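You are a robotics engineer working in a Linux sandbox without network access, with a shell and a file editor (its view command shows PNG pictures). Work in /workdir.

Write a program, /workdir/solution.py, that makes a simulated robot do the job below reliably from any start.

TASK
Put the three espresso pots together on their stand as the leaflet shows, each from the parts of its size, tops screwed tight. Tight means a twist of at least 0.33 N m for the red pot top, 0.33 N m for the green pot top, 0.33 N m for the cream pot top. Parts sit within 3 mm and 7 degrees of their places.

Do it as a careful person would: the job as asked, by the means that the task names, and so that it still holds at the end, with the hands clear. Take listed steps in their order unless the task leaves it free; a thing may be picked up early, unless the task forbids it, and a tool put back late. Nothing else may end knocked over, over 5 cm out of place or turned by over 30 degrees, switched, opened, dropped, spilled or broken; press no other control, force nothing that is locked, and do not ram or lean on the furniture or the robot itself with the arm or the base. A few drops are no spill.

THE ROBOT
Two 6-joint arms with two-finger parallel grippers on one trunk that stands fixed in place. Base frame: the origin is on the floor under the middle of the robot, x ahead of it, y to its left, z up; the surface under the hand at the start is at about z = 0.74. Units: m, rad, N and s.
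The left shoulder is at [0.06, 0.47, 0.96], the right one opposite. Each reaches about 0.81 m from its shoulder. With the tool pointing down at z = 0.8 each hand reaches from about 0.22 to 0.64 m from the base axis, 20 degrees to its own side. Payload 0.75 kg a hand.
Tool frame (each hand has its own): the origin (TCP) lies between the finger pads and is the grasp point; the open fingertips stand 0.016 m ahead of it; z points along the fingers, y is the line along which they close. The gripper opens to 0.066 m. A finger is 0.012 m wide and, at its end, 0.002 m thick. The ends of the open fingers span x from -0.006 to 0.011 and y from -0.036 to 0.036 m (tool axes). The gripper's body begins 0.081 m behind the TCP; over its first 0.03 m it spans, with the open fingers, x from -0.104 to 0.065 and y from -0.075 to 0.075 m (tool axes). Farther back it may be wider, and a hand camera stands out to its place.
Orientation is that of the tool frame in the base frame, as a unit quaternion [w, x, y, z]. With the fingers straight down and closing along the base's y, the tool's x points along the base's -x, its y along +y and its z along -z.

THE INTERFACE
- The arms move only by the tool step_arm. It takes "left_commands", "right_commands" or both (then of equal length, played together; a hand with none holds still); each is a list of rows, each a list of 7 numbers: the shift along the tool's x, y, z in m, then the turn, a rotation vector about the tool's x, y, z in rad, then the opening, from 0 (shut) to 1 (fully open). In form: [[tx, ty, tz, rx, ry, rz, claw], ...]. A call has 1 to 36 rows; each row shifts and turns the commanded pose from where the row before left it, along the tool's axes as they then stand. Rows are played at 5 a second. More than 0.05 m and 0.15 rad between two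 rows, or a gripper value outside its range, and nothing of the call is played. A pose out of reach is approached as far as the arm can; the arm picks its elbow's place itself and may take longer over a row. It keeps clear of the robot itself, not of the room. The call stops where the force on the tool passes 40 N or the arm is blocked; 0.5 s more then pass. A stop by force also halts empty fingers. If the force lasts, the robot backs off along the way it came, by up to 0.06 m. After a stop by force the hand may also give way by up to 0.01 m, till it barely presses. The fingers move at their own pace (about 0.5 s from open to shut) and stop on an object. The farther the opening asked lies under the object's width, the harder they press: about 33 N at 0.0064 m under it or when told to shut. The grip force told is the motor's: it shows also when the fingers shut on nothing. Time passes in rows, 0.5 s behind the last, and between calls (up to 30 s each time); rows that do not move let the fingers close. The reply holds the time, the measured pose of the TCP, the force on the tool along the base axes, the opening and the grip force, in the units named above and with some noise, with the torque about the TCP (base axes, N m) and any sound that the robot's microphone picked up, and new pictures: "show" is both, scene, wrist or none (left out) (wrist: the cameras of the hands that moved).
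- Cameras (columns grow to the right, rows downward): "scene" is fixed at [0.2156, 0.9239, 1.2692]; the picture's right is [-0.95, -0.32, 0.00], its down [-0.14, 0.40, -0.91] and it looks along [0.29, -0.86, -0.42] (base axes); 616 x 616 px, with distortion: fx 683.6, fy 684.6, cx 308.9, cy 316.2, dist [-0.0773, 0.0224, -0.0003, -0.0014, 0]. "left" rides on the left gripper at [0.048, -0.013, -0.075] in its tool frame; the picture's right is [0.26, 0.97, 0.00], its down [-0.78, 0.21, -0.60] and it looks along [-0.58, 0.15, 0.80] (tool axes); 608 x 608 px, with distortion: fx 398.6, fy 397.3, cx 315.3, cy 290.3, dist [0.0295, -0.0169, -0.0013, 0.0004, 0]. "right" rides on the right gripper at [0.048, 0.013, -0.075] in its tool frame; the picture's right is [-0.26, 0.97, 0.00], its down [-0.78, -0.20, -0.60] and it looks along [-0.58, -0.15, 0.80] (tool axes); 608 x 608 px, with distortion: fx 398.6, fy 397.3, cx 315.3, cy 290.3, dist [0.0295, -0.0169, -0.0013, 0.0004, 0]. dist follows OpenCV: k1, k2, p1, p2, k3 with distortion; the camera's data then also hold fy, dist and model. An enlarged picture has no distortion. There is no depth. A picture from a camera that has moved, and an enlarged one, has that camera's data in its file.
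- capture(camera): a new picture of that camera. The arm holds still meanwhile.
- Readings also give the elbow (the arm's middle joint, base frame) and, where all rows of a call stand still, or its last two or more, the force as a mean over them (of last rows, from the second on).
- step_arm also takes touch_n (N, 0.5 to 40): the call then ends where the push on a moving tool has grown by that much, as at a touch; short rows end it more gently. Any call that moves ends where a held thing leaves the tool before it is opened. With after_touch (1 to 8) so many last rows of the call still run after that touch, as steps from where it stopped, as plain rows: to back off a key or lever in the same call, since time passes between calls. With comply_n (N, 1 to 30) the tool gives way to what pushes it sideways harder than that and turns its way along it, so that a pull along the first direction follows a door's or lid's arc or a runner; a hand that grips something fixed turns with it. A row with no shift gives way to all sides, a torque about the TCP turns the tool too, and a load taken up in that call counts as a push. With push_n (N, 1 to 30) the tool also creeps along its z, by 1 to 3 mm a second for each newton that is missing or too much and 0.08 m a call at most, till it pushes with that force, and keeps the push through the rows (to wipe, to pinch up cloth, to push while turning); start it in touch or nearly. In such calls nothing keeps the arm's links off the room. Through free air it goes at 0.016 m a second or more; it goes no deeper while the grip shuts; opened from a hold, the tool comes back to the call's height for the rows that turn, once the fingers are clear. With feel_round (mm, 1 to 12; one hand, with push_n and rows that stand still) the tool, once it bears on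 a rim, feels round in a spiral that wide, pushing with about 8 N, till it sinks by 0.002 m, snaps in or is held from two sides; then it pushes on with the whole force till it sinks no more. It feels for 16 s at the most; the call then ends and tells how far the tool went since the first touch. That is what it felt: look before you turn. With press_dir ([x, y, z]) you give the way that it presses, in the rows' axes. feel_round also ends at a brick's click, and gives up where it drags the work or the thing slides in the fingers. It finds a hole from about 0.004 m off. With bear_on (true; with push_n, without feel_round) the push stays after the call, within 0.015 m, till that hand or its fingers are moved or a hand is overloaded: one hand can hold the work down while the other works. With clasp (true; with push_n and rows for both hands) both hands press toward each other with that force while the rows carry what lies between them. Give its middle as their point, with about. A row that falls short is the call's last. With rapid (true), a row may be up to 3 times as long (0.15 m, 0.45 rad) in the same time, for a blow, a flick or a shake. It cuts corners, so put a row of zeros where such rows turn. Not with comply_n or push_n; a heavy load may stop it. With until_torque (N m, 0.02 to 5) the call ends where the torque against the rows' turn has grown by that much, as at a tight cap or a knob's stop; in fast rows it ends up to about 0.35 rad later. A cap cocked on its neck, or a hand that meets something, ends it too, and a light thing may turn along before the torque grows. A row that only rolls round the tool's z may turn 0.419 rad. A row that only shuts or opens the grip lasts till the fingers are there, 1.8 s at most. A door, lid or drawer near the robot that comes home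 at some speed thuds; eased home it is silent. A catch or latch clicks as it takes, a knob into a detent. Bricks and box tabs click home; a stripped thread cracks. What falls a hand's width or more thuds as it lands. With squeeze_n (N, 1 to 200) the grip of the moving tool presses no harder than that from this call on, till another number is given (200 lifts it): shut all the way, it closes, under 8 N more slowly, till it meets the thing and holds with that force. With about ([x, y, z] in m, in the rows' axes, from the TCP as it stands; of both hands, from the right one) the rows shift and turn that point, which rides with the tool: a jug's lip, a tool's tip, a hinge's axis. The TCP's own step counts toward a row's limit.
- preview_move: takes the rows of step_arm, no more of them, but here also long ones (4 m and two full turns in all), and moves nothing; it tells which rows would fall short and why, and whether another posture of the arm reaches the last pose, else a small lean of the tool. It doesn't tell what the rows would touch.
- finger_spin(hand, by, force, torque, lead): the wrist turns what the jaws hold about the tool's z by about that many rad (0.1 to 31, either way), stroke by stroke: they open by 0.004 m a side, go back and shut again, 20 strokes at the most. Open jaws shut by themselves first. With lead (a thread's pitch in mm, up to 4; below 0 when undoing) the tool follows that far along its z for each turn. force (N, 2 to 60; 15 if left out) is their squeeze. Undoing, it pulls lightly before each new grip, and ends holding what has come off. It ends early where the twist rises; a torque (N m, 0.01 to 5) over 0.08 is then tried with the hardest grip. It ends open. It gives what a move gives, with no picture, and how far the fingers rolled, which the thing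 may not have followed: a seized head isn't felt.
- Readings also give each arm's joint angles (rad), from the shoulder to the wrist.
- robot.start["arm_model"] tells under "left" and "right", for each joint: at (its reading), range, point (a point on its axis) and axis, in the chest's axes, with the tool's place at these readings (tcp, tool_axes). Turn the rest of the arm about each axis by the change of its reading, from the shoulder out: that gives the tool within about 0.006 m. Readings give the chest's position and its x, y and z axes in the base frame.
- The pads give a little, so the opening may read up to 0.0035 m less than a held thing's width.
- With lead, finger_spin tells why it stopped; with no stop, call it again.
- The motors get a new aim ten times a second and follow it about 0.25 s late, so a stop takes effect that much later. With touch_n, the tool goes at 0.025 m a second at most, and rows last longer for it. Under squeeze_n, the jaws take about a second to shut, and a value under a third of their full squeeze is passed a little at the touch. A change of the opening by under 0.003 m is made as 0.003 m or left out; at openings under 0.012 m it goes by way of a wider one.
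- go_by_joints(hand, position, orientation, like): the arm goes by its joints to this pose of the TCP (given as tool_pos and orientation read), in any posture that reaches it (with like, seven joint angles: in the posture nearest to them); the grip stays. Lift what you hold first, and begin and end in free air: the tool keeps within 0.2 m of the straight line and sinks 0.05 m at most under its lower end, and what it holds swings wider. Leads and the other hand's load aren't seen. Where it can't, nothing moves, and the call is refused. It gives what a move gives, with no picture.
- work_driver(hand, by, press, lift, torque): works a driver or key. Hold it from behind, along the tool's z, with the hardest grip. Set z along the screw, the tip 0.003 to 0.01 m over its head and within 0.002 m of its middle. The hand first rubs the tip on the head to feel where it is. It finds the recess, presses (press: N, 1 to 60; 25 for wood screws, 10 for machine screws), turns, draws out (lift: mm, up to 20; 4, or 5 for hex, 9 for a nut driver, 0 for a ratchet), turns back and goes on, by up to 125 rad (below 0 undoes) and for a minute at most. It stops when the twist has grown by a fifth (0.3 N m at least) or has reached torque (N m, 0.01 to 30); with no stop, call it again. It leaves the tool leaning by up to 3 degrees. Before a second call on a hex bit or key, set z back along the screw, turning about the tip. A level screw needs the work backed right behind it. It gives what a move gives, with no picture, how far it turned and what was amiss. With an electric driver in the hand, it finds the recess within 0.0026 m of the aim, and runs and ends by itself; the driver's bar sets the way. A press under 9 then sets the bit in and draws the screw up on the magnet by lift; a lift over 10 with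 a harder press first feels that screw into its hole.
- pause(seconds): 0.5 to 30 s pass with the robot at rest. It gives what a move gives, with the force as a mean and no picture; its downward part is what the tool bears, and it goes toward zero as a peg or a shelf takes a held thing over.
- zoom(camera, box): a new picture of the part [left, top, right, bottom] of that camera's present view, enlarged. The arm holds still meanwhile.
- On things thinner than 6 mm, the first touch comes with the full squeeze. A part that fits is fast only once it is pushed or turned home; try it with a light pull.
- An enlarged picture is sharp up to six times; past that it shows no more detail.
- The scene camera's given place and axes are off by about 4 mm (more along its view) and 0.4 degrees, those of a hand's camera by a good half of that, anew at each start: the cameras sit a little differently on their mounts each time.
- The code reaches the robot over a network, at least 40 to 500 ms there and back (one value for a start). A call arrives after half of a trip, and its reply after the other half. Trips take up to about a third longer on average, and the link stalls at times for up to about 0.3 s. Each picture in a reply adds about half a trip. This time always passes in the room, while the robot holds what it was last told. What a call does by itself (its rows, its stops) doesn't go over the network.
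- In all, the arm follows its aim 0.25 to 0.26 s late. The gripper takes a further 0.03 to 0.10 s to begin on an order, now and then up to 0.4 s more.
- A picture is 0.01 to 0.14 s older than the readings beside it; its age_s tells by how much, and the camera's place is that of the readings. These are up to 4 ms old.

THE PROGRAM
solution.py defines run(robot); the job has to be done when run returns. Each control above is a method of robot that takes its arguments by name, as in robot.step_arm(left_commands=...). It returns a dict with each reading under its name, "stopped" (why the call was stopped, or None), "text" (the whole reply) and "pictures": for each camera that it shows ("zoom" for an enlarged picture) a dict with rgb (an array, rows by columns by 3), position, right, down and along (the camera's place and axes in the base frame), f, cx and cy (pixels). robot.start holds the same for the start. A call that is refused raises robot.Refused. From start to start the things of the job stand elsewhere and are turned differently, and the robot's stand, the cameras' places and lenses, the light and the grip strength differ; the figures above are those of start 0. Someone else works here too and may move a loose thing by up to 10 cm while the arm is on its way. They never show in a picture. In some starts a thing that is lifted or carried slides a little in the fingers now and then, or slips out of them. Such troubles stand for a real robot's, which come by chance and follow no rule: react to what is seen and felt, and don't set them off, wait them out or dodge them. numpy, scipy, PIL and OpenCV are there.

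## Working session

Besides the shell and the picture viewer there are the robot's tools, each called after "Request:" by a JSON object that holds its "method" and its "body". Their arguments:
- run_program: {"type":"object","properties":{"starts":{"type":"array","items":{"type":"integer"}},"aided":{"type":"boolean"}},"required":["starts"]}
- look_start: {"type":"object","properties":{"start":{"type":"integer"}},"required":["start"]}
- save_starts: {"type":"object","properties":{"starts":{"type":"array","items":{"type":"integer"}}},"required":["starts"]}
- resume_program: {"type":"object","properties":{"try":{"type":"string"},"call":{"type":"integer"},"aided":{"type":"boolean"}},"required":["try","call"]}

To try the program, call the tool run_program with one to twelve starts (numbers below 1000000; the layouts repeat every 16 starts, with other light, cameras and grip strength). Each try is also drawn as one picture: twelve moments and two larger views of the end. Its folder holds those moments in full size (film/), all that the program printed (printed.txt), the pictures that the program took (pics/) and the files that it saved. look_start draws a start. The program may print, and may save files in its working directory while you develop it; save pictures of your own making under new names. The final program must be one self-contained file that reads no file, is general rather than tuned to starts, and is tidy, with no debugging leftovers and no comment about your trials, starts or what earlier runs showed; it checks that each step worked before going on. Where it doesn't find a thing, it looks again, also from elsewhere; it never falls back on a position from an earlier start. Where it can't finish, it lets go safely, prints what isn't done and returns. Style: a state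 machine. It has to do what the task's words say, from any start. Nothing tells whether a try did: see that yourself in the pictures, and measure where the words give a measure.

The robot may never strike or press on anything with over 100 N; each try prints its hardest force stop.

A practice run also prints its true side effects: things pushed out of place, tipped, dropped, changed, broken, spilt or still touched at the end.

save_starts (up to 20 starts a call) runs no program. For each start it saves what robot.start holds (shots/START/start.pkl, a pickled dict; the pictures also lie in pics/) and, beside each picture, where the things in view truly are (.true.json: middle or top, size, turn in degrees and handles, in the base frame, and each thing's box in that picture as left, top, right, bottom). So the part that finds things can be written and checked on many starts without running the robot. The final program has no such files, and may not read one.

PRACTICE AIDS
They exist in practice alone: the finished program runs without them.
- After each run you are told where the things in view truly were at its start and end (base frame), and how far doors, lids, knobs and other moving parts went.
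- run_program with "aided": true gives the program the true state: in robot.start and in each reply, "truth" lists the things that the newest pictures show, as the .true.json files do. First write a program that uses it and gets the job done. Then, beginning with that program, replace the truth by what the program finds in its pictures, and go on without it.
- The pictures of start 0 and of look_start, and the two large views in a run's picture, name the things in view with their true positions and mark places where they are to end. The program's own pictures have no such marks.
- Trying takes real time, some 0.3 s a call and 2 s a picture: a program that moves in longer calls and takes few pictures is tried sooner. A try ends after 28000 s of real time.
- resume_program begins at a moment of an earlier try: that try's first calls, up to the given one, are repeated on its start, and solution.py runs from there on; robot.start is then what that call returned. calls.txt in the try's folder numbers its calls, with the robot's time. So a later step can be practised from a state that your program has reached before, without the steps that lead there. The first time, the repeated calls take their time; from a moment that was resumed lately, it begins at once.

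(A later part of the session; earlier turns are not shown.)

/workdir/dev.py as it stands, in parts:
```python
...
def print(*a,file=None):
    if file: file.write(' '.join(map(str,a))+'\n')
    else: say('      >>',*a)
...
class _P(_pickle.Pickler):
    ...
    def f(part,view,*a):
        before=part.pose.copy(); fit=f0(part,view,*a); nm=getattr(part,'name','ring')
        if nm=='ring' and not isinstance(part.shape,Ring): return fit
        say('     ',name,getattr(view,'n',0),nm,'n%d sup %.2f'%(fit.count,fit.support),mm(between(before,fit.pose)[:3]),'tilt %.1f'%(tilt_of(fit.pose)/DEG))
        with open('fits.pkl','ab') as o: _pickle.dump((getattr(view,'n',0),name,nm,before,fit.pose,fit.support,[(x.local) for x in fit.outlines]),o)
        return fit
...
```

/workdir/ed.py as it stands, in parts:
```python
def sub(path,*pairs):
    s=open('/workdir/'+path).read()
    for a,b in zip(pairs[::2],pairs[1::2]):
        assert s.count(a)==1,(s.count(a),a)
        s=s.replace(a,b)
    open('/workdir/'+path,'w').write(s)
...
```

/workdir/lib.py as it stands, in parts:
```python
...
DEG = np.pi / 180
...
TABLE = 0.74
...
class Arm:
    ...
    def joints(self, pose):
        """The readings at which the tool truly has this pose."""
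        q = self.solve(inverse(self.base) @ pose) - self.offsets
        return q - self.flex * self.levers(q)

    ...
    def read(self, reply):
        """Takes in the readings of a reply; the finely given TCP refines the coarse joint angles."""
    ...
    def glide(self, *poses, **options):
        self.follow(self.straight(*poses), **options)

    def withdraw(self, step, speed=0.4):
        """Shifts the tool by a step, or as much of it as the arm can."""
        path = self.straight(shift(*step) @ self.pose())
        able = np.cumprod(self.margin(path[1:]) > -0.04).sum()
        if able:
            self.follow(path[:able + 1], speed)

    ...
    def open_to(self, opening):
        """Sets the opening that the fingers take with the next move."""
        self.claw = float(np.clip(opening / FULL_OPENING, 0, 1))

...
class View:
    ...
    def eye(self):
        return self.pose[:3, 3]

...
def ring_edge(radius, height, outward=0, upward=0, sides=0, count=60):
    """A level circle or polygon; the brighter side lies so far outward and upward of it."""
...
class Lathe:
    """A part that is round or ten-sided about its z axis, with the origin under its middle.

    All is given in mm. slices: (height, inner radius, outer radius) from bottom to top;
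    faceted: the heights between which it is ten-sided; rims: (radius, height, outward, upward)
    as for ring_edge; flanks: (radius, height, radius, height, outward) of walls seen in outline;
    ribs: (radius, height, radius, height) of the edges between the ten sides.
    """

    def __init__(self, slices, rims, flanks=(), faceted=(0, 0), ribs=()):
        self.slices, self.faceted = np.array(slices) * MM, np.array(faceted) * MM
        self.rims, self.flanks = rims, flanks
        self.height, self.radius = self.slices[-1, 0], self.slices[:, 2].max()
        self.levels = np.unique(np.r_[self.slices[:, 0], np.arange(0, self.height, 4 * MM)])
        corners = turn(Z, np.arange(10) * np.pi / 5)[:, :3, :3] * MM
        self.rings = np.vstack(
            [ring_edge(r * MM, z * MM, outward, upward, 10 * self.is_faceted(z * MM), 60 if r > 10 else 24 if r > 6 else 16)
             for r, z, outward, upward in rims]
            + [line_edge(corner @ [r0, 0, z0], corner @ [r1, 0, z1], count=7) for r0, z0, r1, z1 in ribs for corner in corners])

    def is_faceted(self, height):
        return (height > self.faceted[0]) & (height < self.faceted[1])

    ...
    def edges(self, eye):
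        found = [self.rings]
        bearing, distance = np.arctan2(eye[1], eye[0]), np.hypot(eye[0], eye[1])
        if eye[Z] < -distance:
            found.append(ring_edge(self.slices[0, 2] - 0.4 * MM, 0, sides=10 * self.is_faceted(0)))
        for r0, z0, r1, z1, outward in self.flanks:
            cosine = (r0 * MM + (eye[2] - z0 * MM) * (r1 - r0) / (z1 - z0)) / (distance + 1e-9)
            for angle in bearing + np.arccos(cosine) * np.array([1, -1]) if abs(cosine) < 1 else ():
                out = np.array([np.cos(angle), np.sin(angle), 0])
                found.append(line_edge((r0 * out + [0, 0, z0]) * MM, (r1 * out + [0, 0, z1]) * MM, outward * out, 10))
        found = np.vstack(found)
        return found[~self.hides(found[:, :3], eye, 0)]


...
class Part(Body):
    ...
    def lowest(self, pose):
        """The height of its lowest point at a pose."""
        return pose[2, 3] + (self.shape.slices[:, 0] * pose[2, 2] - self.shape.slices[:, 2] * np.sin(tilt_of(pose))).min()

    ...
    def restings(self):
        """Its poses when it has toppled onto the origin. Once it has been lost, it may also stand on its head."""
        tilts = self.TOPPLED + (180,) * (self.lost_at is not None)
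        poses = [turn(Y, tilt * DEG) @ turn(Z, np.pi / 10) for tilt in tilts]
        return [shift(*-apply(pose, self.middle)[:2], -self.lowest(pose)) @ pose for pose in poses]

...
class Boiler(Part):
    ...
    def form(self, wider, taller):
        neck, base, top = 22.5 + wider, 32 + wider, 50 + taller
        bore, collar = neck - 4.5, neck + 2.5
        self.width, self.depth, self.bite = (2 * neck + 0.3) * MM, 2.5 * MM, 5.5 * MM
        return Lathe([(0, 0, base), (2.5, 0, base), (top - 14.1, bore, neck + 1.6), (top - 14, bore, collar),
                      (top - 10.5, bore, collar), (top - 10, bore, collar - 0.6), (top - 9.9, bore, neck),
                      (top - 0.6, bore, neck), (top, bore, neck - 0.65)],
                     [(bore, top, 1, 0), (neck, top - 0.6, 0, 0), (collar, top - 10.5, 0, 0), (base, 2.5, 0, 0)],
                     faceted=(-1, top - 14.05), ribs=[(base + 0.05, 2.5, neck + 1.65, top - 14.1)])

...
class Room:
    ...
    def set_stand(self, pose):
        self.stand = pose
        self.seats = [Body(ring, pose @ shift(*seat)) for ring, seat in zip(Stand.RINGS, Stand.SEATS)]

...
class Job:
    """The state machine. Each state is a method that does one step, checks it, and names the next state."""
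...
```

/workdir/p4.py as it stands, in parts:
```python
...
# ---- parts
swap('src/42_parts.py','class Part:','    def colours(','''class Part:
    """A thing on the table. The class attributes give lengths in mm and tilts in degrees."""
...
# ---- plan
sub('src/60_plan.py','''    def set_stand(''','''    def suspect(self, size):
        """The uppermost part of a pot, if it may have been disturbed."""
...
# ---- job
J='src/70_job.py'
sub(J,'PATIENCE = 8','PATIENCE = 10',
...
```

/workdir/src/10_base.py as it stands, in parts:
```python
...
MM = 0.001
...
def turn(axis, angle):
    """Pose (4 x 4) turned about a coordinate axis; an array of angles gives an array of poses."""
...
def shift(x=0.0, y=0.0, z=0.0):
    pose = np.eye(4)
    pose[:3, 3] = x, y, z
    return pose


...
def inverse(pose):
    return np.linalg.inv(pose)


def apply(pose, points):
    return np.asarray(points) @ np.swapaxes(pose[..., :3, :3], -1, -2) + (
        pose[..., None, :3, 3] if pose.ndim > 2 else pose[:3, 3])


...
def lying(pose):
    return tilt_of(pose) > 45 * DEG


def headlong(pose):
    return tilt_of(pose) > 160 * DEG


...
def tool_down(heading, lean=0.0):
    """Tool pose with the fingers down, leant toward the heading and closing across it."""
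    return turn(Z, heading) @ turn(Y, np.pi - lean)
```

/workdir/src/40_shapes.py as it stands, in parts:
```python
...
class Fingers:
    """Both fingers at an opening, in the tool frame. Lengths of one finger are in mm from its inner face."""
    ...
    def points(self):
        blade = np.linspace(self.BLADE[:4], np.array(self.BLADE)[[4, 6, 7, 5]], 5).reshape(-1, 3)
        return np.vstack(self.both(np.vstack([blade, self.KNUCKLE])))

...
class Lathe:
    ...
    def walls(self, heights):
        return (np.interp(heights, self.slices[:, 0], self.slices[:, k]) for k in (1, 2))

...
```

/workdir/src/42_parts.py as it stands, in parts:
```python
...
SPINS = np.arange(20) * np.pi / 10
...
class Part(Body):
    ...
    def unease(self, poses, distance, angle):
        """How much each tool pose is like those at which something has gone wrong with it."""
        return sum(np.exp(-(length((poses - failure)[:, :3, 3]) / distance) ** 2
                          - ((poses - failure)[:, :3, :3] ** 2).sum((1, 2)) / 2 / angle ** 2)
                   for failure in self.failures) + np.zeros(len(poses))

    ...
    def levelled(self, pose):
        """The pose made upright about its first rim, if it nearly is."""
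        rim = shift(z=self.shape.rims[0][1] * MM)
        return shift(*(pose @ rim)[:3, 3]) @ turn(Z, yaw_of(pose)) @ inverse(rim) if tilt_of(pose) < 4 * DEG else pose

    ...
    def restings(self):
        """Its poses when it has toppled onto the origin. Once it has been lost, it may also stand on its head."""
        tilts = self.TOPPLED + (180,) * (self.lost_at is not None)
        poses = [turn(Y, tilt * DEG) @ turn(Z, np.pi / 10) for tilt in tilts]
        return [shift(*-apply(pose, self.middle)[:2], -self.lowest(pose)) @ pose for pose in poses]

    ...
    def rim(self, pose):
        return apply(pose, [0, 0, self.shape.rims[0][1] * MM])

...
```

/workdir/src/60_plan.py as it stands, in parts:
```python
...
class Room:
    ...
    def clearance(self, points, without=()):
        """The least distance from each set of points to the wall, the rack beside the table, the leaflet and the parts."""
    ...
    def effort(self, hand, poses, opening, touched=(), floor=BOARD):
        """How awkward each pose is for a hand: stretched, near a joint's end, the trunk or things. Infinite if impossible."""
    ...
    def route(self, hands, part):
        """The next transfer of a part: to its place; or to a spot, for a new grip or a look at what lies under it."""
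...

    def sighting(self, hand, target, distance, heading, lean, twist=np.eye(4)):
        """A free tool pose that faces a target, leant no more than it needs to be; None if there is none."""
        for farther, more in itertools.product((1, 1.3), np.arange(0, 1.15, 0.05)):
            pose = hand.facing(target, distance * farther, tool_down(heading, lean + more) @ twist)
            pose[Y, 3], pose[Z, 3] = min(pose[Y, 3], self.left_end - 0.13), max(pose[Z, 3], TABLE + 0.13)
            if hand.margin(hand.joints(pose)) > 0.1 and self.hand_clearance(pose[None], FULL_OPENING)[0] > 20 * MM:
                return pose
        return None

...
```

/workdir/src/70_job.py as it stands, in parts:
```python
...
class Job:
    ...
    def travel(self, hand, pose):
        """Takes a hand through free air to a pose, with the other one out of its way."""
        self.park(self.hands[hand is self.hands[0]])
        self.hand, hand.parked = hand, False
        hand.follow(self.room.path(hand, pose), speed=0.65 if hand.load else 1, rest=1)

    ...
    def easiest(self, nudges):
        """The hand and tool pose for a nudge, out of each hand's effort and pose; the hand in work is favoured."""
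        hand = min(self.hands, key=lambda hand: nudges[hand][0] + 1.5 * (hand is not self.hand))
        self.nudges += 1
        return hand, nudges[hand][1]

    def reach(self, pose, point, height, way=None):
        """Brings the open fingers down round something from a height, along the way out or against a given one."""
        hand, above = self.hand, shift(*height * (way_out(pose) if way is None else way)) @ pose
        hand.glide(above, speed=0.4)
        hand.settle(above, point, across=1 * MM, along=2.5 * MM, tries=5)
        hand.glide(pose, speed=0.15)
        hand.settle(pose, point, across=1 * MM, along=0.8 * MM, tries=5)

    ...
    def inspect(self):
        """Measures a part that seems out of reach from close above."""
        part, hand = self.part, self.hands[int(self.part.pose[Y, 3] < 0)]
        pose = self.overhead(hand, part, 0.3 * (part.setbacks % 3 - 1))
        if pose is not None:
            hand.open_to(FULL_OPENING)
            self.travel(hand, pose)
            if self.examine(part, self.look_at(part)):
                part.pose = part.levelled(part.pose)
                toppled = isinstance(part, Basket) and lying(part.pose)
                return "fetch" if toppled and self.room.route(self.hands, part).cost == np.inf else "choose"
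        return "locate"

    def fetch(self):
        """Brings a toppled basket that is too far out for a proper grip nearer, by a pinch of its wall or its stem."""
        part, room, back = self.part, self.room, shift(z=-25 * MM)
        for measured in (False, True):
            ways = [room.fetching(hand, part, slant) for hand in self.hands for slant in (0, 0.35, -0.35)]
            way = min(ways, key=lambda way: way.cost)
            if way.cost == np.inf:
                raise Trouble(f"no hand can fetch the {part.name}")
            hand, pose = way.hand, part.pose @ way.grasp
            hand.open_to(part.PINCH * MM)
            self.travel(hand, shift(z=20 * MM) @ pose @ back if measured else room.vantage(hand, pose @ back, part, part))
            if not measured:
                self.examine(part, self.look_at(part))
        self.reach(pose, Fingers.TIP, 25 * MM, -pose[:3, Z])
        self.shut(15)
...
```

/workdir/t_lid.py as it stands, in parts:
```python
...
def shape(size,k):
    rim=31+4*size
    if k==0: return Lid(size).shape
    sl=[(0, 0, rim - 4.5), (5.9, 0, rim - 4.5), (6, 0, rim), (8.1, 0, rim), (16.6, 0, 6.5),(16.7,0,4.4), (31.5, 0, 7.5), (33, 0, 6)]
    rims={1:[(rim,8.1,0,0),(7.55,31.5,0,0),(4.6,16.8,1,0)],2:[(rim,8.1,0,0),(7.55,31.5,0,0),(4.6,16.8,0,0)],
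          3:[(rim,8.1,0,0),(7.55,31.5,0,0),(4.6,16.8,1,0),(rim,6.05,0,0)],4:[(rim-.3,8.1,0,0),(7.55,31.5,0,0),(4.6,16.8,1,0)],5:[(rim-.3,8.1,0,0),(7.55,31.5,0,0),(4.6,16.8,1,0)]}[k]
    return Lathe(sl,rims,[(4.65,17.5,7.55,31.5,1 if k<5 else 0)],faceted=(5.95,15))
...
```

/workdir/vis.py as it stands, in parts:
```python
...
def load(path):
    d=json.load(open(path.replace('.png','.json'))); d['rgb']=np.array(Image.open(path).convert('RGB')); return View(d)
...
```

View /workdir/v/a.png

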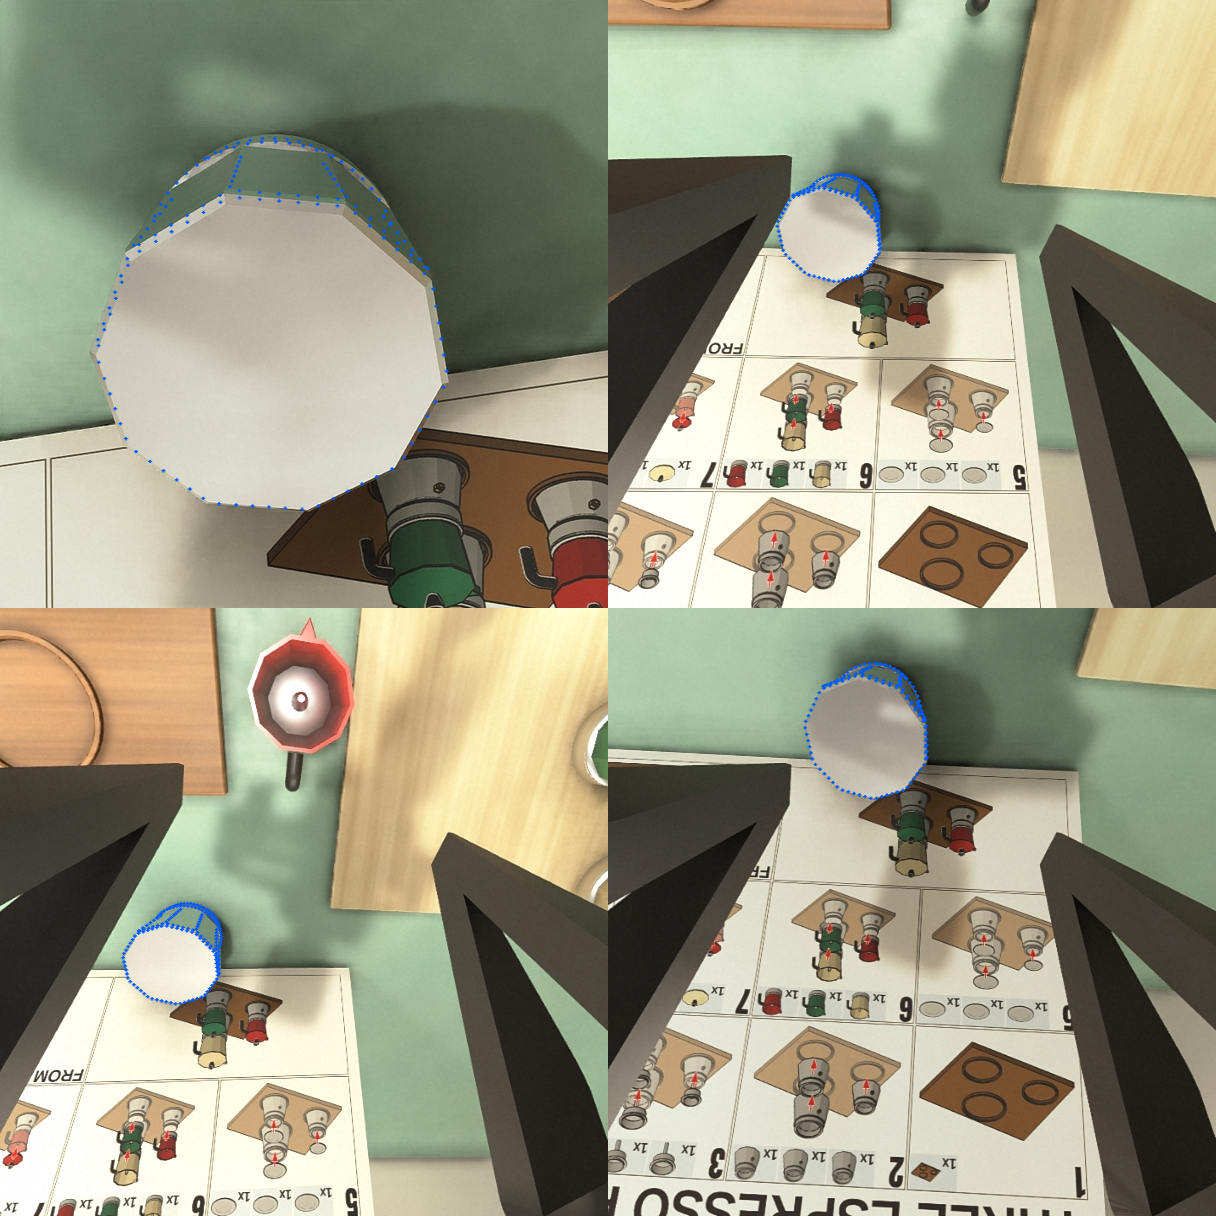

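```bash
cd /workdir; python3 - <<'E'
from ed import *
sub('src/42_parts.py','''        tilts = self.TOPPLED + (180,) * (self.lost_at is not None)
''','''        tilts = self.TOPPLED + (180,) * bool(self.TOPPLED and self.lost_at is not None)
''')
sub('src/60_plan.py','''    def sighting(self, hand''','''    def heave(self, hand, part):
        """The effort, opening and tool poses of the easiest push that tips a part off its head, in an arc about its far edge."""
        head, wall = part.shape.slices[-1, 2], [*part.shape.walls(12 * MM)][1]
        opening, touch, found = 0.7 * wall, [0.1 * wall + 2 * MM - head - wall, 0, part.shape.height - 12 * MM], []
        for heading in SPINS:
            edge = shift(*part.rim(part.pose)) @ turn(Z, heading) @ shift(head)
            tips = apply(edge @ turn(Y, np.linspace(0, 1, 7)), [touch])[:, 0]
            tips = np.vstack([tips[0] - 16 * MM * edge[:3, X], tips])
            fallen = edge @ turn(Y, np.pi / 2) @ inverse(edge) @ part.pose
            crowded = np.interp(self.clearance(apply(fallen, part.points())[None], [part])[0] / MM, (-20, 0, 30), (20, 4, 0))
            for lean, roll in itertools.product((0.6, 0.85), (0, np.pi)):
                poses = np.array([shift(*tip) for tip in tips]) @ tool_down(heading, lean) @ turn(Z, roll) @ shift(*-Fingers.TIP)
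                cost = self.effort(hand, poses, opening, [part]) + part.unease(poses, 0.15, 0.3)
                found.append((cost.max() + crowded, (opening, poses, fallen)))
        return min(found, key=lambda one: one[0])

    def sighting(self, hand''')
sub('src/70_job.py','''                part.pose = part.levelled(part.pose)
                toppled = isinstance(part, Basket) and lying(part.pose)
                return "fetch" if toppled and self.room.route(self.hands, part).cost == np.inf else "choose"
        return "locate"
''','''                part.pose = part.levelled(part.pose)
                if not (part.TOPPLED and lying(part.pose)) or self.room.route(self.hands, part).cost < np.inf:
                    return "choose"
                return "overturn" if headlong(part.pose) else "fetch" if isinstance(part, Basket) else "choose"
        return "locate"

    def overturn(self):
        """Tips a part that stands on its head onto its side, where it can be gripped."""
        part = self.part
        hand, (opening, poses, fallen) = self.easiest({hand: self.room.heave(hand, part) for hand in self.hands})
        hand.open_to(opening)
        self.travel(hand, shift(z=35 * MM) @ poses[0])
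        self.reach(poses[0], Fingers.TIP, 15 * MM)
        hand.glide(*poses[1:], speed=0.12, rest=3)
        hand.withdraw([0, 0, 25 * MM])
        part.failures.append(poses[0])
        part.pose = fallen
        return "locate"
''')
sub('src/70_job.py','''        """The hand and tool pose for a nudge, out of each hand's effort and pose; the hand in work is favoured."""
        hand = min(self.hands, key=lambda hand: nudges[hand][0] + 1.5 * (hand is not self.hand))
''','''        """The hand and the move for a nudge, out of each hand's effort and move; the hand in work is favoured."""
        hand = min(self.hands, key=lambda hand: nudges[hand][0] + 1.5 * (hand is not self.hand))
''')
E
for inset in 0 0.4 0.8 1.2 1.6; do sed -i "s/self.slices\[0, 2\] - [0-9.]* \* MM, 0, sides/self.slices[0, 2] - $inset * MM, 0, sides/" src/40_shapes.py; ./build.sh; echo inset $inset; sed '/for s in range(3)/,+1d' hd1.py > /tmp/hd.py; PYTHONPATH=. python3 /tmp/hd.py; done
```

```text
inset 0
inset 0.4
inset 0.8
inset 1.2
inset 1.6Traceback (most recent call last):
  File "/tmp/hd.py", line 1, in <module>
    from lib import *
  File "/workdir/lib.py", line 11, in <module>
    import cv2
ModuleNotFoundError: No module named 'cv2'
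Traceback (most recent call last):
  File "/tmp/hd.py", line 1, in <module>
    from lib import *
  File "/workdir/lib.py", line 11, in <module>
    import cv2
ModuleNotFoundError: No module named 'cv2'
Traceback (most recent call last):
  File "/tmp/hd.py", line 1, in <module>
    from lib import *
  File "/workdir/lib.py", line 11, in <module>
    import cv2
ModuleNotFoundError: No module named 'cv2'
Traceback (most recent call last):
  File "/tmp/hd.py", line 1, in <module>
    from lib import *
  File "/workdir/lib.py", line 11, in <module>
    import cv2
ModuleNotFoundError: No module named 'cv2'
Traceback (most recent call last):
  File "/tmp/hd.py", line 1, in <module>
    from lib import *
  File "/workdir/lib.py", line 11, in <module>
    import cv2
ModuleNotFoundError: No module named 'cv2'
```

```bash
cd /workdir; sed '/for s in range(3)/,+1d' hd1.py > hd2.py; for inset in 0 0.5 1.0 1.5; do sed -i "s/self.slices\[0, 2\] - [0-9.]* \* MM, 0, sides/self.slices[0, 2] - $inset * MM, 0, sides/" src/40_shapes.py; ./build.sh; echo inset $inset; python3 hd2.py; done; sed -n 120,175p dev.py; cat cap.py
```

```text
inset 0
200 [0.6454 0.2328 0.798 ] tilt 176.8 154 0.51 like 1.0 low 0.7387072674485835 3.6
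124 [0.6486 0.2345 0.7945] tilt 176.5 151 0.64 like 1.0 low 0.7350217956472586 3.0
122 [0.6506 0.2373 0.7941] tilt 175.2 168 0.65 like 1.0 low 0.7340895947022865 2.9
204 [0.6472 0.2297 0.7962] tilt 177.0 143 0.63 like 1.0 low 0.7368803379322667 2.9
inset 0.5
200 [0.649  0.2324 0.7937] tilt 176.8 148 0.47 like 1.0 low 0.7343004521106433 3.4
124 [0.6489 0.2344 0.7954] tilt 177.0 153 0.65 like 1.0 low 0.7360641586327443 3.0
122 [0.6498 0.2381 0.7956] tilt 176.0 168 0.62 like 1.0 low 0.7359246383576039 2.9
204 [0.646  0.2297 0.7983] tilt 176.5 141 0.62 like 1.0 low 0.7388486747043608 3.0
inset 1.0
200 [0.6463 0.2325 0.7982] tilt 177.2 149 0.51 like 1.0 low 0.7390366980827673 3.5
124 [0.6481 0.2344 0.7972] tilt 177.0 152 0.71 like 1.0 low 0.7379384730878721 3.0
122 [0.6488 0.2388 0.7974] tilt 176.7 167 0.66 like 1.0 low 0.7379732808611269 2.9
204 [0.6474 0.2296 0.7978] tilt 177.3 146 0.68 like 1.0 low 0.7386758617057744 2.9
inset 1.5
200 [0.645  0.2327 0.8006] tilt 177.0 154 0.53 like 1.0 low 0.7413123020776153 3.4
124 [0.6471 0.2346 0.7992] tilt 176.7 153 0.72 like 1.0 low 0.7398313298859281 2.7
122 [0.6475 0.2393 0.7994] tilt 176.9 167 0.68 like 1.0 low 0.7400315468352068 2.8
204 [0.6466 0.2297 0.7998] tilt 177.4 145 0.69 like 1.0 low 0.740651007367007 2.8
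        if state!='stroke' or last!='stroke': checkpoint(robot,job,'_'+state)
        if STOP_AT and STOP_AT(job): break
        if state in('approach','enter'):
            w=job.way; say(robot.n,'==',state,job.part.name,*(('%s cost %.2f final %s pitch %.2f'%(w.hand.side,w.cost,w.final,np.arccos(-w.grasp[2,2])),'at',mm(job.part.pose[:3,3])) if state=='approach' else ()))
        elif state not in('choose','stroke'): say(robot.n,' ',state)
        try: job.step()
        except Exception: _tb.print_exc(); say(_tb.format_exc()); break
        last=state; dt=_time.process_time()-t0
        if dt>8: say('      cpu %.0f s'%dt)
        if job.state in('recover','locate'): say('      !!',job.state,job.hand.reply.get('stopped'),'open',mm(job.hand.opening))
        if state=='take' and job.hand.load: say('      open',mm(job.hand.opening),'of',mm(job.part.width))
        if state=='enter': say('      way',job.way.hand.side,np.round([job.way.cost,job.way.lean,job.way.half],2),'span',mm(job.span),'of',mm(job.part.span),'q',np.round(job.hand.q,2))
        if state=='stroke': t=robot.truth.get(('boiler',job.part.size),{}); FZ.append('%s:%.0f:%s,%s'%(job.fz,job.part.drift*1e3,int(t.get('yaw',0)),t.get('tilt')))
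        if state=='stroke' and job.state!='stroke': say('      fz',*FZ); FZ.clear()
        if state=='stroke' and job.state!='stroke': say('      twists',job.part.twists,'turned %.1f'%job.part.turned)
        if state in('verify','leave') and job.part.pose is not None: say('      offset',mm((job.part.pose-job.room.place_of(job.part))[:3,3]),job.state,job.part.placed,job.part.tight,_true_offset(robot,job,job.part))
        if state=='survey': say('      missing',[p.name for p in job.room.parts.values() if p.pose is None],'bare',len(job.room.bare))
    checkpoint(robot,job,'_end')
def STOP_AT(job): return job.hand.reply.get('time_s',0)>2200 and job.state=='choose' or job.hand.reply.get('time_s',0)>2400
```

```bash
cd /workdir; python3 - <<'E'
from ed import *
sub('src/40_shapes.py','''        if eye[Z] < -distance:
            found.append(ring_edge(self.slices[0, 2] - 1.5 * MM, 0, sides=10 * self.is_faceted(0)))
''','''        if self.sole and eye[Z] < -distance:
            found.append(ring_edge(self.sole * MM, 0, sides=10))
''')
sub('src/40_shapes.py','''    ribs: (radius, height, radius, height) of the edges between the ten sides.
''','''    ribs: (radius, height, radius, height) of the edges between the ten sides; sole: the radius of a ten-sided underside.
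''')
sub('src/40_shapes.py','''faceted=(0, 0), ribs=()):''','''faceted=(0, 0), ribs=(), sole=0):''')
sub('src/40_shapes.py','''        self.rims, self.flanks = rims, flanks
''','''        self.rims, self.flanks, self.sole = rims, flanks, sole
''')
sub('src/42_parts.py','''ribs=[(base + 0.05, 2.5, neck + 1.65, top - 14.1)])''','''ribs=[(base + 0.05, 2.5, neck + 1.65, top - 14.1)], sole=base - 1.5)''')
E
cat > e_h.py <<'E'

_run=run; NOW=[]
def run(robot):
    class R:
        start=_pickle.load(open('/workdir/shots/113/start.pkl','rb')); Refused=robot.Refused
        def __getattr__(s,n): return getattr(robot,n)
    NOW.append(robot.start); _run(R())
def HOOK(job):
    for h in job.hands: h.read(NOW[0])
    job.room.parts[Boiler,1].lost_at=np.array([0.5,0.25,0.9])
def STOP_AT(job):
    if job.state=='choose': job.room.parts[Boiler,0].placed=True
    return job.state=='choose' and (job.room.parts[Boiler,1].placed or job.robot.n>200)
E
./build.sh; cat > hd3.py <<'E'
from lib import *
import pickle,time
class R: start=pickle.load(open('shots/113/start.pkl','rb'))
j=Job(R); room=j.room
room.set_stand(shift(0.419,0.131,TABLE)@turn(Z,-86*DEG)); room.leaflet=shift(0.668,0.131,TABLE)
b=room.parts[Boiler,1]; b.lost_at=np.zeros(3); b.pose=shift(0.641,0.228,TABLE)@b.restings()[1]
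room.parts[Top,0].pose=shift(0.46,0.31,TABLE); room.parts[Boiler,2].pose=shift(0.471,0.137,0.752)
print(room.route(j.hands,b).cost)
for h in j.hands:
    t=time.time(); c,(o,P,f)=room.heave(h,b); print(h.side,c,o,round(time.time()-t,1)); print(apply(P,[Fingers.TIP])[:,0].round(3),P[0][:3,2].round(2),h.joints(P[0]).round(2),f.round(2),b.lowest(f))
for kind in (Boiler,Top,Basket):
  for s in range(3):
    p=kind(s); p.lost_at=np.zeros(3); row=[]
    for x,y in ((0.35,0.4),(0.5,-0.3),(0.7,0.5),(0.33,-0.1)):
        p.pose=shift(x,y,TABLE)@p.restings()[-1]; row.append((round(room.route(j.hands,p).cost,1),round(min(room.heave(h,p)[0] for h in j.hands),1)))
    print(p.name,row)
E
python3 hd3.py; ./build.sh dev.py e_h.py
```

```text
inf
left 13.4633905458598 0.023931038647342997 0.0
[[0.641 0.273 0.786]
 [0.641 0.257 0.786]
 [0.641 0.248 0.794]
 [0.641 0.239 0.801]
 [0.641 0.228 0.807]
 [0.641 0.217 0.81 ]
 [0.641 0.205 0.811]
 [0.641 0.193 0.811]] [-0.   -0.75 -0.66] [-0.06  1.16  0.75 -0.89  1.31 -1.35] [[-0.95  0.31  0.    0.64]
 [ 0.   -0.    1.    0.14]
 [ 0.31  0.95 -0.    0.77]
 [ 0.    0.    0.    1.  ]] 0.72985
right inf 0.023931038647342997 0.0
[[0.596 0.228 0.786]
 [0.612 0.228 0.786]
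 [0.621 0.228 0.794]
 [0.63  0.228 0.801]
 [0.641 0.228 0.807]
 [0.652 0.228 0.81 ]
 [0.664 0.228 0.811]
 [0.676 0.228 0.811]] [ 0.56  0.   -0.83] [nan nan nan nan nan nan] [[-0.    0.   -1.    0.72]
 [ 0.31  0.95  0.    0.23]
 [ 0.95 -0.31 -0.    0.77]
 [ 0.    0.    0.    1.  ]] 0.7298499999999999
small boiler [(inf, np.float64(0.0)), (inf, np.float64(0.1)), (inf, np.float64(0.7)), (inf, np.float64(0.1))]
medium boiler [(inf, np.float64(0.0)), (inf, np.float64(0.1)), (inf, np.float64(1.0)), (inf, np.float64(0.1))]
large boiler [(inf, np.float64(0.0)), (inf, np.float64(0.1)), (inf, np.float64(1.2)), (inf, np.float64(0.1))]Traceback (most recent call last):
  File "/workdir/hd3.py", line 15, in <module>
    p.pose=shift(x,y,TABLE)@p.restings()[-1]; row.append((round(room.route(j.hands,p).cost,1),round(min(room.heave(h,p)[0] for h in j.hands),1)))
                                                                ~~~~~~~~~~^^^^^^^^^^^
  File "/workdir/lib.py", line 1632, in route
    place = self.place_of(part)
  File "/workdir/lib.py", line 1554, in place_of
    return shift(*apply(seat.pose, [0, 0, seat.shape.height])) @ shift(z=part.level) @ turn(Z, yaw_of(seat.pose))
                  ~~~~~^^^^^^^^^^^^^^^^^^^^^^^^^^^^^^^^^^^^^^
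  File "/workdir/lib.py", line 65, in apply
    return np.asarray(points) @ np.swapaxes(pose[..., :3, :3], -1, -2) + (
                                            ~~~~^^^^^^^^^^^^^
TypeError: 'NoneType' object is not subscriptable
```

Request:
{"method": "resume_program", "body": {"try": "058_start113", "call": 121, "aided": true}}

```text
start 113: the program ran to its end; ended at 636 s after 219 calls; force stops 0; side effects: none; picture: runs/060_start113/film.png
truly, at the start (base frame, m): pot stand middle [0.419, 0.131, 0.749], turned -86.0 degrees; small pot boiler middle [0.452, 0.428, 0.773], turned -165.0 degrees; small coffee basket middle [0.583, -0.025, 0.763], turned -112.0 degrees; small gasket middle [0.408, -0.16, 0.757], turned -90.0 degrees; small filter disc middle [0.328, -0.248, 0.757], turned -90.0 degrees; red pot lid middle [0.49, -0.072, 0.764], turned -90.0 degrees; medium pot boiler middle [0.555, 0.395, 0.777], turned -90.0 degrees; medium coffee basket middle [0.542, -0.332, 0.767], turned 104.0 degrees; medium gasket middle [0.408, -0.248, 0.757], turned -90.0 degrees; medium filter disc middle [0.328, -0.072, 0.757], turned -90.0 degrees; green pot lid middle [0.698, -0.132, 0.756], turned 84.0 degrees; large pot boiler middle [0.296, 0.357, 0.781], turned 41.0 degrees; large coffee basket middle [0.451, -0.35, 0.771], turned -92.0 degrees; large gasket middle [0.408, -0.072, 0.757], turned -90.0 degrees; large filter disc middle [0.328, -0.16, 0.757], turned -90.0 degrees; cream pot lid middle [0.49, -0.16, 0.764], turned -90.0 degrees
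truly, at the end (base frame, m): pot stand middle [0.419, 0.131, 0.749], turned -86.0 degrees; small pot boiler middle [0.358, 0.2, 0.777], turned 148.0 degrees; small coffee basket middle [0.583, -0.025, 0.763], turned -112.0 degrees; small gasket middle [0.408, -0.16, 0.757], turned -90.0 degrees; small filter disc middle [0.328, -0.248, 0.757], turned -90.0 degrees; red pot lid middle [0.49, -0.072, 0.764], turned -90.0 degrees; medium pot boiler middle [0.641, 0.228, 0.769], turned -84.0 degrees; medium coffee basket middle [0.542, -0.332, 0.767], turned 104.0 degrees; medium gasket middle [0.408, -0.248, 0.757], turned -90.0 degrees; medium filter disc middle [0.328, -0.072, 0.757], turned -90.0 degrees; green pot lid middle [0.698, -0.132, 0.756], turned 84.0 degrees; large pot boiler middle [0.296, 0.357, 0.781], turned 41.0 degrees; large coffee basket middle [0.451, -0.35, 0.771], turned -92.0 degrees; large gasket middle [0.408, -0.072, 0.757], turned -90.0 degrees; large filter disc middle [0.328, -0.16, 0.757], turned -90.0 degrees; cream pot lid middle [0.49, -0.16, 0.764], turned -90.0 degrees
```

```bash
cd /workdir; cat runs/060_start113/dev.txt | cut -c1-220 | head -150
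```

```text
0   calibrate
36   survey
      cpu 165 s
      missing ['medium boiler'] bare 70
118   survey
      cpu 158 s
      missing [] bare 70
200   verify
      examined 202 medium boiler n217 sup 0.22 [-23.8, -9.4, 16.0] tilt 10.7
      placed_fit 202 medium boiler n225 sup 0.17 [-7.5, -2.3, 2.9] tilt 5.5
      >> The medium boiler is not seen in its place.
      offset [0.0, 0.0, 0.0] verify False True TRUE [270.4, 168.8, -12.0] tilt 180 yaw -84.0 (0)
202   verify
      examined 204 medium boiler n230 sup 0.21 [-0.5, -6.2, 2.1] tilt 12.2
      placed_fit 204 medium boiler n226 sup 0.19 [-3.7, -5.2, -0.1] tilt 0.0
      >> The medium boiler is not seen in its place.
      !! locate None open 66.1
      offset [0.0, 0.0, 0.0] locate False True TRUE [270.4, 168.8, -12.0] tilt 180 yaw -84.0 (0)
204   locate
      cpu 61 s
211   verify
      examined 213 medium boiler n257 sup 0.29 [-0.2, 3.8, 22.8] tilt 12.1
      placed_fit 213 medium boiler n257 sup 0.29 [-0.2, 3.8, 22.8] tilt 12.1
      >> The medium boiler is not seen in its place.
      !! locate None open 65.7
      offset [0.0, 0.0, 0.0] locate False True TRUE [270.4, 168.8, -12.0] tilt 180 yaw -84.0 (0)
213   locate
      cpu 63 s
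```

```bash
cd /workdir; cat e_h.py; diff -r src_c19 src; wc -l src/*.py
```

```text
_run=run; NOW=[]
def run(robot):
    class R:
        start=_pickle.load(open('/workdir/shots/113/start.pkl','rb')); Refused=robot.Refused
        def __getattr__(s,n): return getattr(robot,n)
    NOW.append(robot.start); _run(R())
def HOOK(job):
    for h in job.hands: h.read(NOW[0])
    job.room.parts[Boiler,1].lost_at=np.array([0.5,0.25,0.9])
def STOP_AT(job):
    if job.state=='choose': job.room.parts[Boiler,0].placed=True
    return job.state=='choose' and (job.room.parts[Boiler,1].placed or job.robot.n>200)
diff -r src_c19/10_base.py src/10_base.py
88a89,92
> def headlong(pose):
>     return tilt_of(pose) > 160 * DEG
> 
> 
diff -r src_c19/40_shapes.py src/40_shapes.py
102c102
<     ribs: (radius, height, radius, height) of the edges between the ten sides.
---
>     ribs: (radius, height, radius, height) of the edges between the ten sides; sole: the radius of a ten-sided underside.
105c105
<     def __init__(self, slices, rims, flanks=(), faceted=(0, 0), ribs=()):
---
>     def __init__(self, slices, rims, flanks=(), faceted=(0, 0), ribs=(), sole=0):
107c107
<         self.rims, self.flanks = rims, flanks
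---
>         self.rims, self.flanks, self.sole = rims, flanks, sole
149a150,151
>         if self.sole and eye[Z] < -distance:
>             found.append(ring_edge(self.sole * MM, 0, sides=10))
diff -r src_c19/42_parts.py src/42_parts.py
50,51c50,51
<     def colours(self, pose, view):
<         """Pixels of its own colour in a view. On its side, what does not face upward may mirror the table."""
---
>     def patch(self, pose, eye):
>         """Points of it that show its own colour to an eye. On its side, what does not face upward may mirror the table."""
54,59c54,60
<             facing = unit((unit(view.eye - pose[:3, 3]) + [0, 0, 1]) @ pose[:3, :2])
<             patch = np.c_[np.outer([*self.shape.walls(heights)][1], facing), heights]
<         else:
<             radius, height = np.array(self.shape.rims[0][:2]) * MM
<             patch = np.vstack([ring_edge(radius * share, height, count=16)[:, :3] for share in self.PATCH])
<         pixels = view.project(apply(pose, patch))
---
>             facing = unit((unit(eye - pose[:3, 3]) + [0, 0, 1]) @ pose[:3, :2])
>             return np.c_[np.outer([*self.shape.walls(heights)][1], facing), heights]
>         radius, height = np.array(self.shape.rims[0][:2]) * MM
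>         return np.vstack([ring_edge(radius * share, height, count=16)[:, :3] for share in self.PATCH])
> 
>     def colours(self, pose, view):
>         pixels = view.project(apply(pose, self.patch(pose, view.eye)))
135,136c136,138
<         """Its poses when it has toppled onto the origin."""
<         poses = [turn(Y, tilt * DEG) @ turn(Z, np.pi / 10) for tilt in self.TOPPLED]
---
>         """Its poses when it has toppled onto the origin. Once it has been lost, it may also stand on its head."""
>         tilts = self.TOPPLED + (180,) * bool(self.TOPPLED and self.lost_at is not None)
>         poses = [turn(Y, tilt * DEG) @ turn(Z, np.pi / 10) for tilt in tilts]
181c183,186
<                      faceted=(-1, top - 14.05), ribs=[(base + 0.05, 2.5, neck + 1.65, top - 14.1)])
---
>                      faceted=(-1, top - 14.05), ribs=[(base + 0.05, 2.5, neck + 1.65, top - 14.1)], sole=base - 1.5)
> 
>     def patch(self, pose, eye):
>         return ring_edge(self.shape.radius / 2, 0, count=16)[:, :3] if headlong(pose) else super().patch(pose, eye)
diff -r src_c19/60_plan.py src/60_plan.py
183a184,199
>     def heave(self, hand, part):
>         """The effort, opening and tool poses of the easiest push that tips a part off its head, in an arc about its far edge."""
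>         head, wall = part.shape.slices[-1, 2], [*part.shape.walls(12 * MM)][1]
>         opening, touch, found = 0.7 * wall, [0.1 * wall + 2 * MM - head - wall, 0, part.shape.height - 12 * MM], []
>         for heading in SPINS:
>             edge = shift(*part.rim(part.pose)) @ turn(Z, heading) @ shift(head)
>             tips = apply(edge @ turn(Y, np.linspace(0, 1, 7)), [touch])[:, 0]
>             tips = np.vstack([tips[0] - 16 * MM * edge[:3, X], tips])
>             fallen = edge @ turn(Y, np.pi / 2) @ inverse(edge) @ part.pose
>             crowded = np.interp(self.clearance(apply(fallen, part.points())[None], [part])[0] / MM, (-20, 0, 30), (20, 4, 0))
>             for lean, roll in itertools.product((0.6, 0.85), (0, np.pi)):
>                 poses = np.array([shift(*tip) for tip in tips]) @ tool_down(heading, lean) @ turn(Z, roll) @ shift(*-Fingers.TIP)
>                 cost = self.effort(hand, poses, opening, [part]) + part.unease(poses, 0.15, 0.3)
>                 found.append((cost.max() + crowded, (opening, poses, fallen)))
>         return min(found, key=lambda one: one[0])
> 
diff -r src_c19/70_job.py src/70_job.py
179c179
<         """The hand and tool pose for a nudge, out of each hand's effort and pose; the hand in work is favoured."""
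---
>         """The hand and the move for a nudge, out of each hand's effort and move; the hand in work is favoured."""
332,333c332,347
<                 toppled = isinstance(part, Basket) and lying(part.pose)
<                 return "fetch" if toppled and self.room.route(self.hands, part).cost == np.inf else "choose"
---
>                 if not (part.TOPPLED and lying(part.pose)) or self.room.route(self.hands, part).cost < np.inf:
>                     return "choose"
>                 return "overturn" if headlong(part.pose) else "fetch" if isinstance(part, Basket) else "choose"
>         return "locate"
> 
>     def overturn(self):
>         """Tips a part that stands on its head onto its side, where it can be gripped."""
>         part = self.part
>         hand, (opening, poses, fallen) = self.easiest({hand: self.room.heave(hand, part) for hand in self.hands})
>         hand.open_to(opening)
>         self.travel(hand, shift(z=35 * MM) @ poses[0])
>         self.reach(poses[0], Fingers.TIP, 15 * MM)
>         hand.glide(*poses[1:], speed=0.12, rest=3)
>         hand.withdraw([0, 0, 25 * MM])
>         part.failures.append(poses[0])
>         part.pose = fallen
    99 src/10_base.py
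   269 src/20_arm.py
   184 src/30_vision.py
   158 src/40_shapes.py
   338 src/42_parts.py
   344 src/45_search.py
   109 src/50_hand.py
   245 src/60_plan.py
   663 src/70_job.py
  2409 total
```

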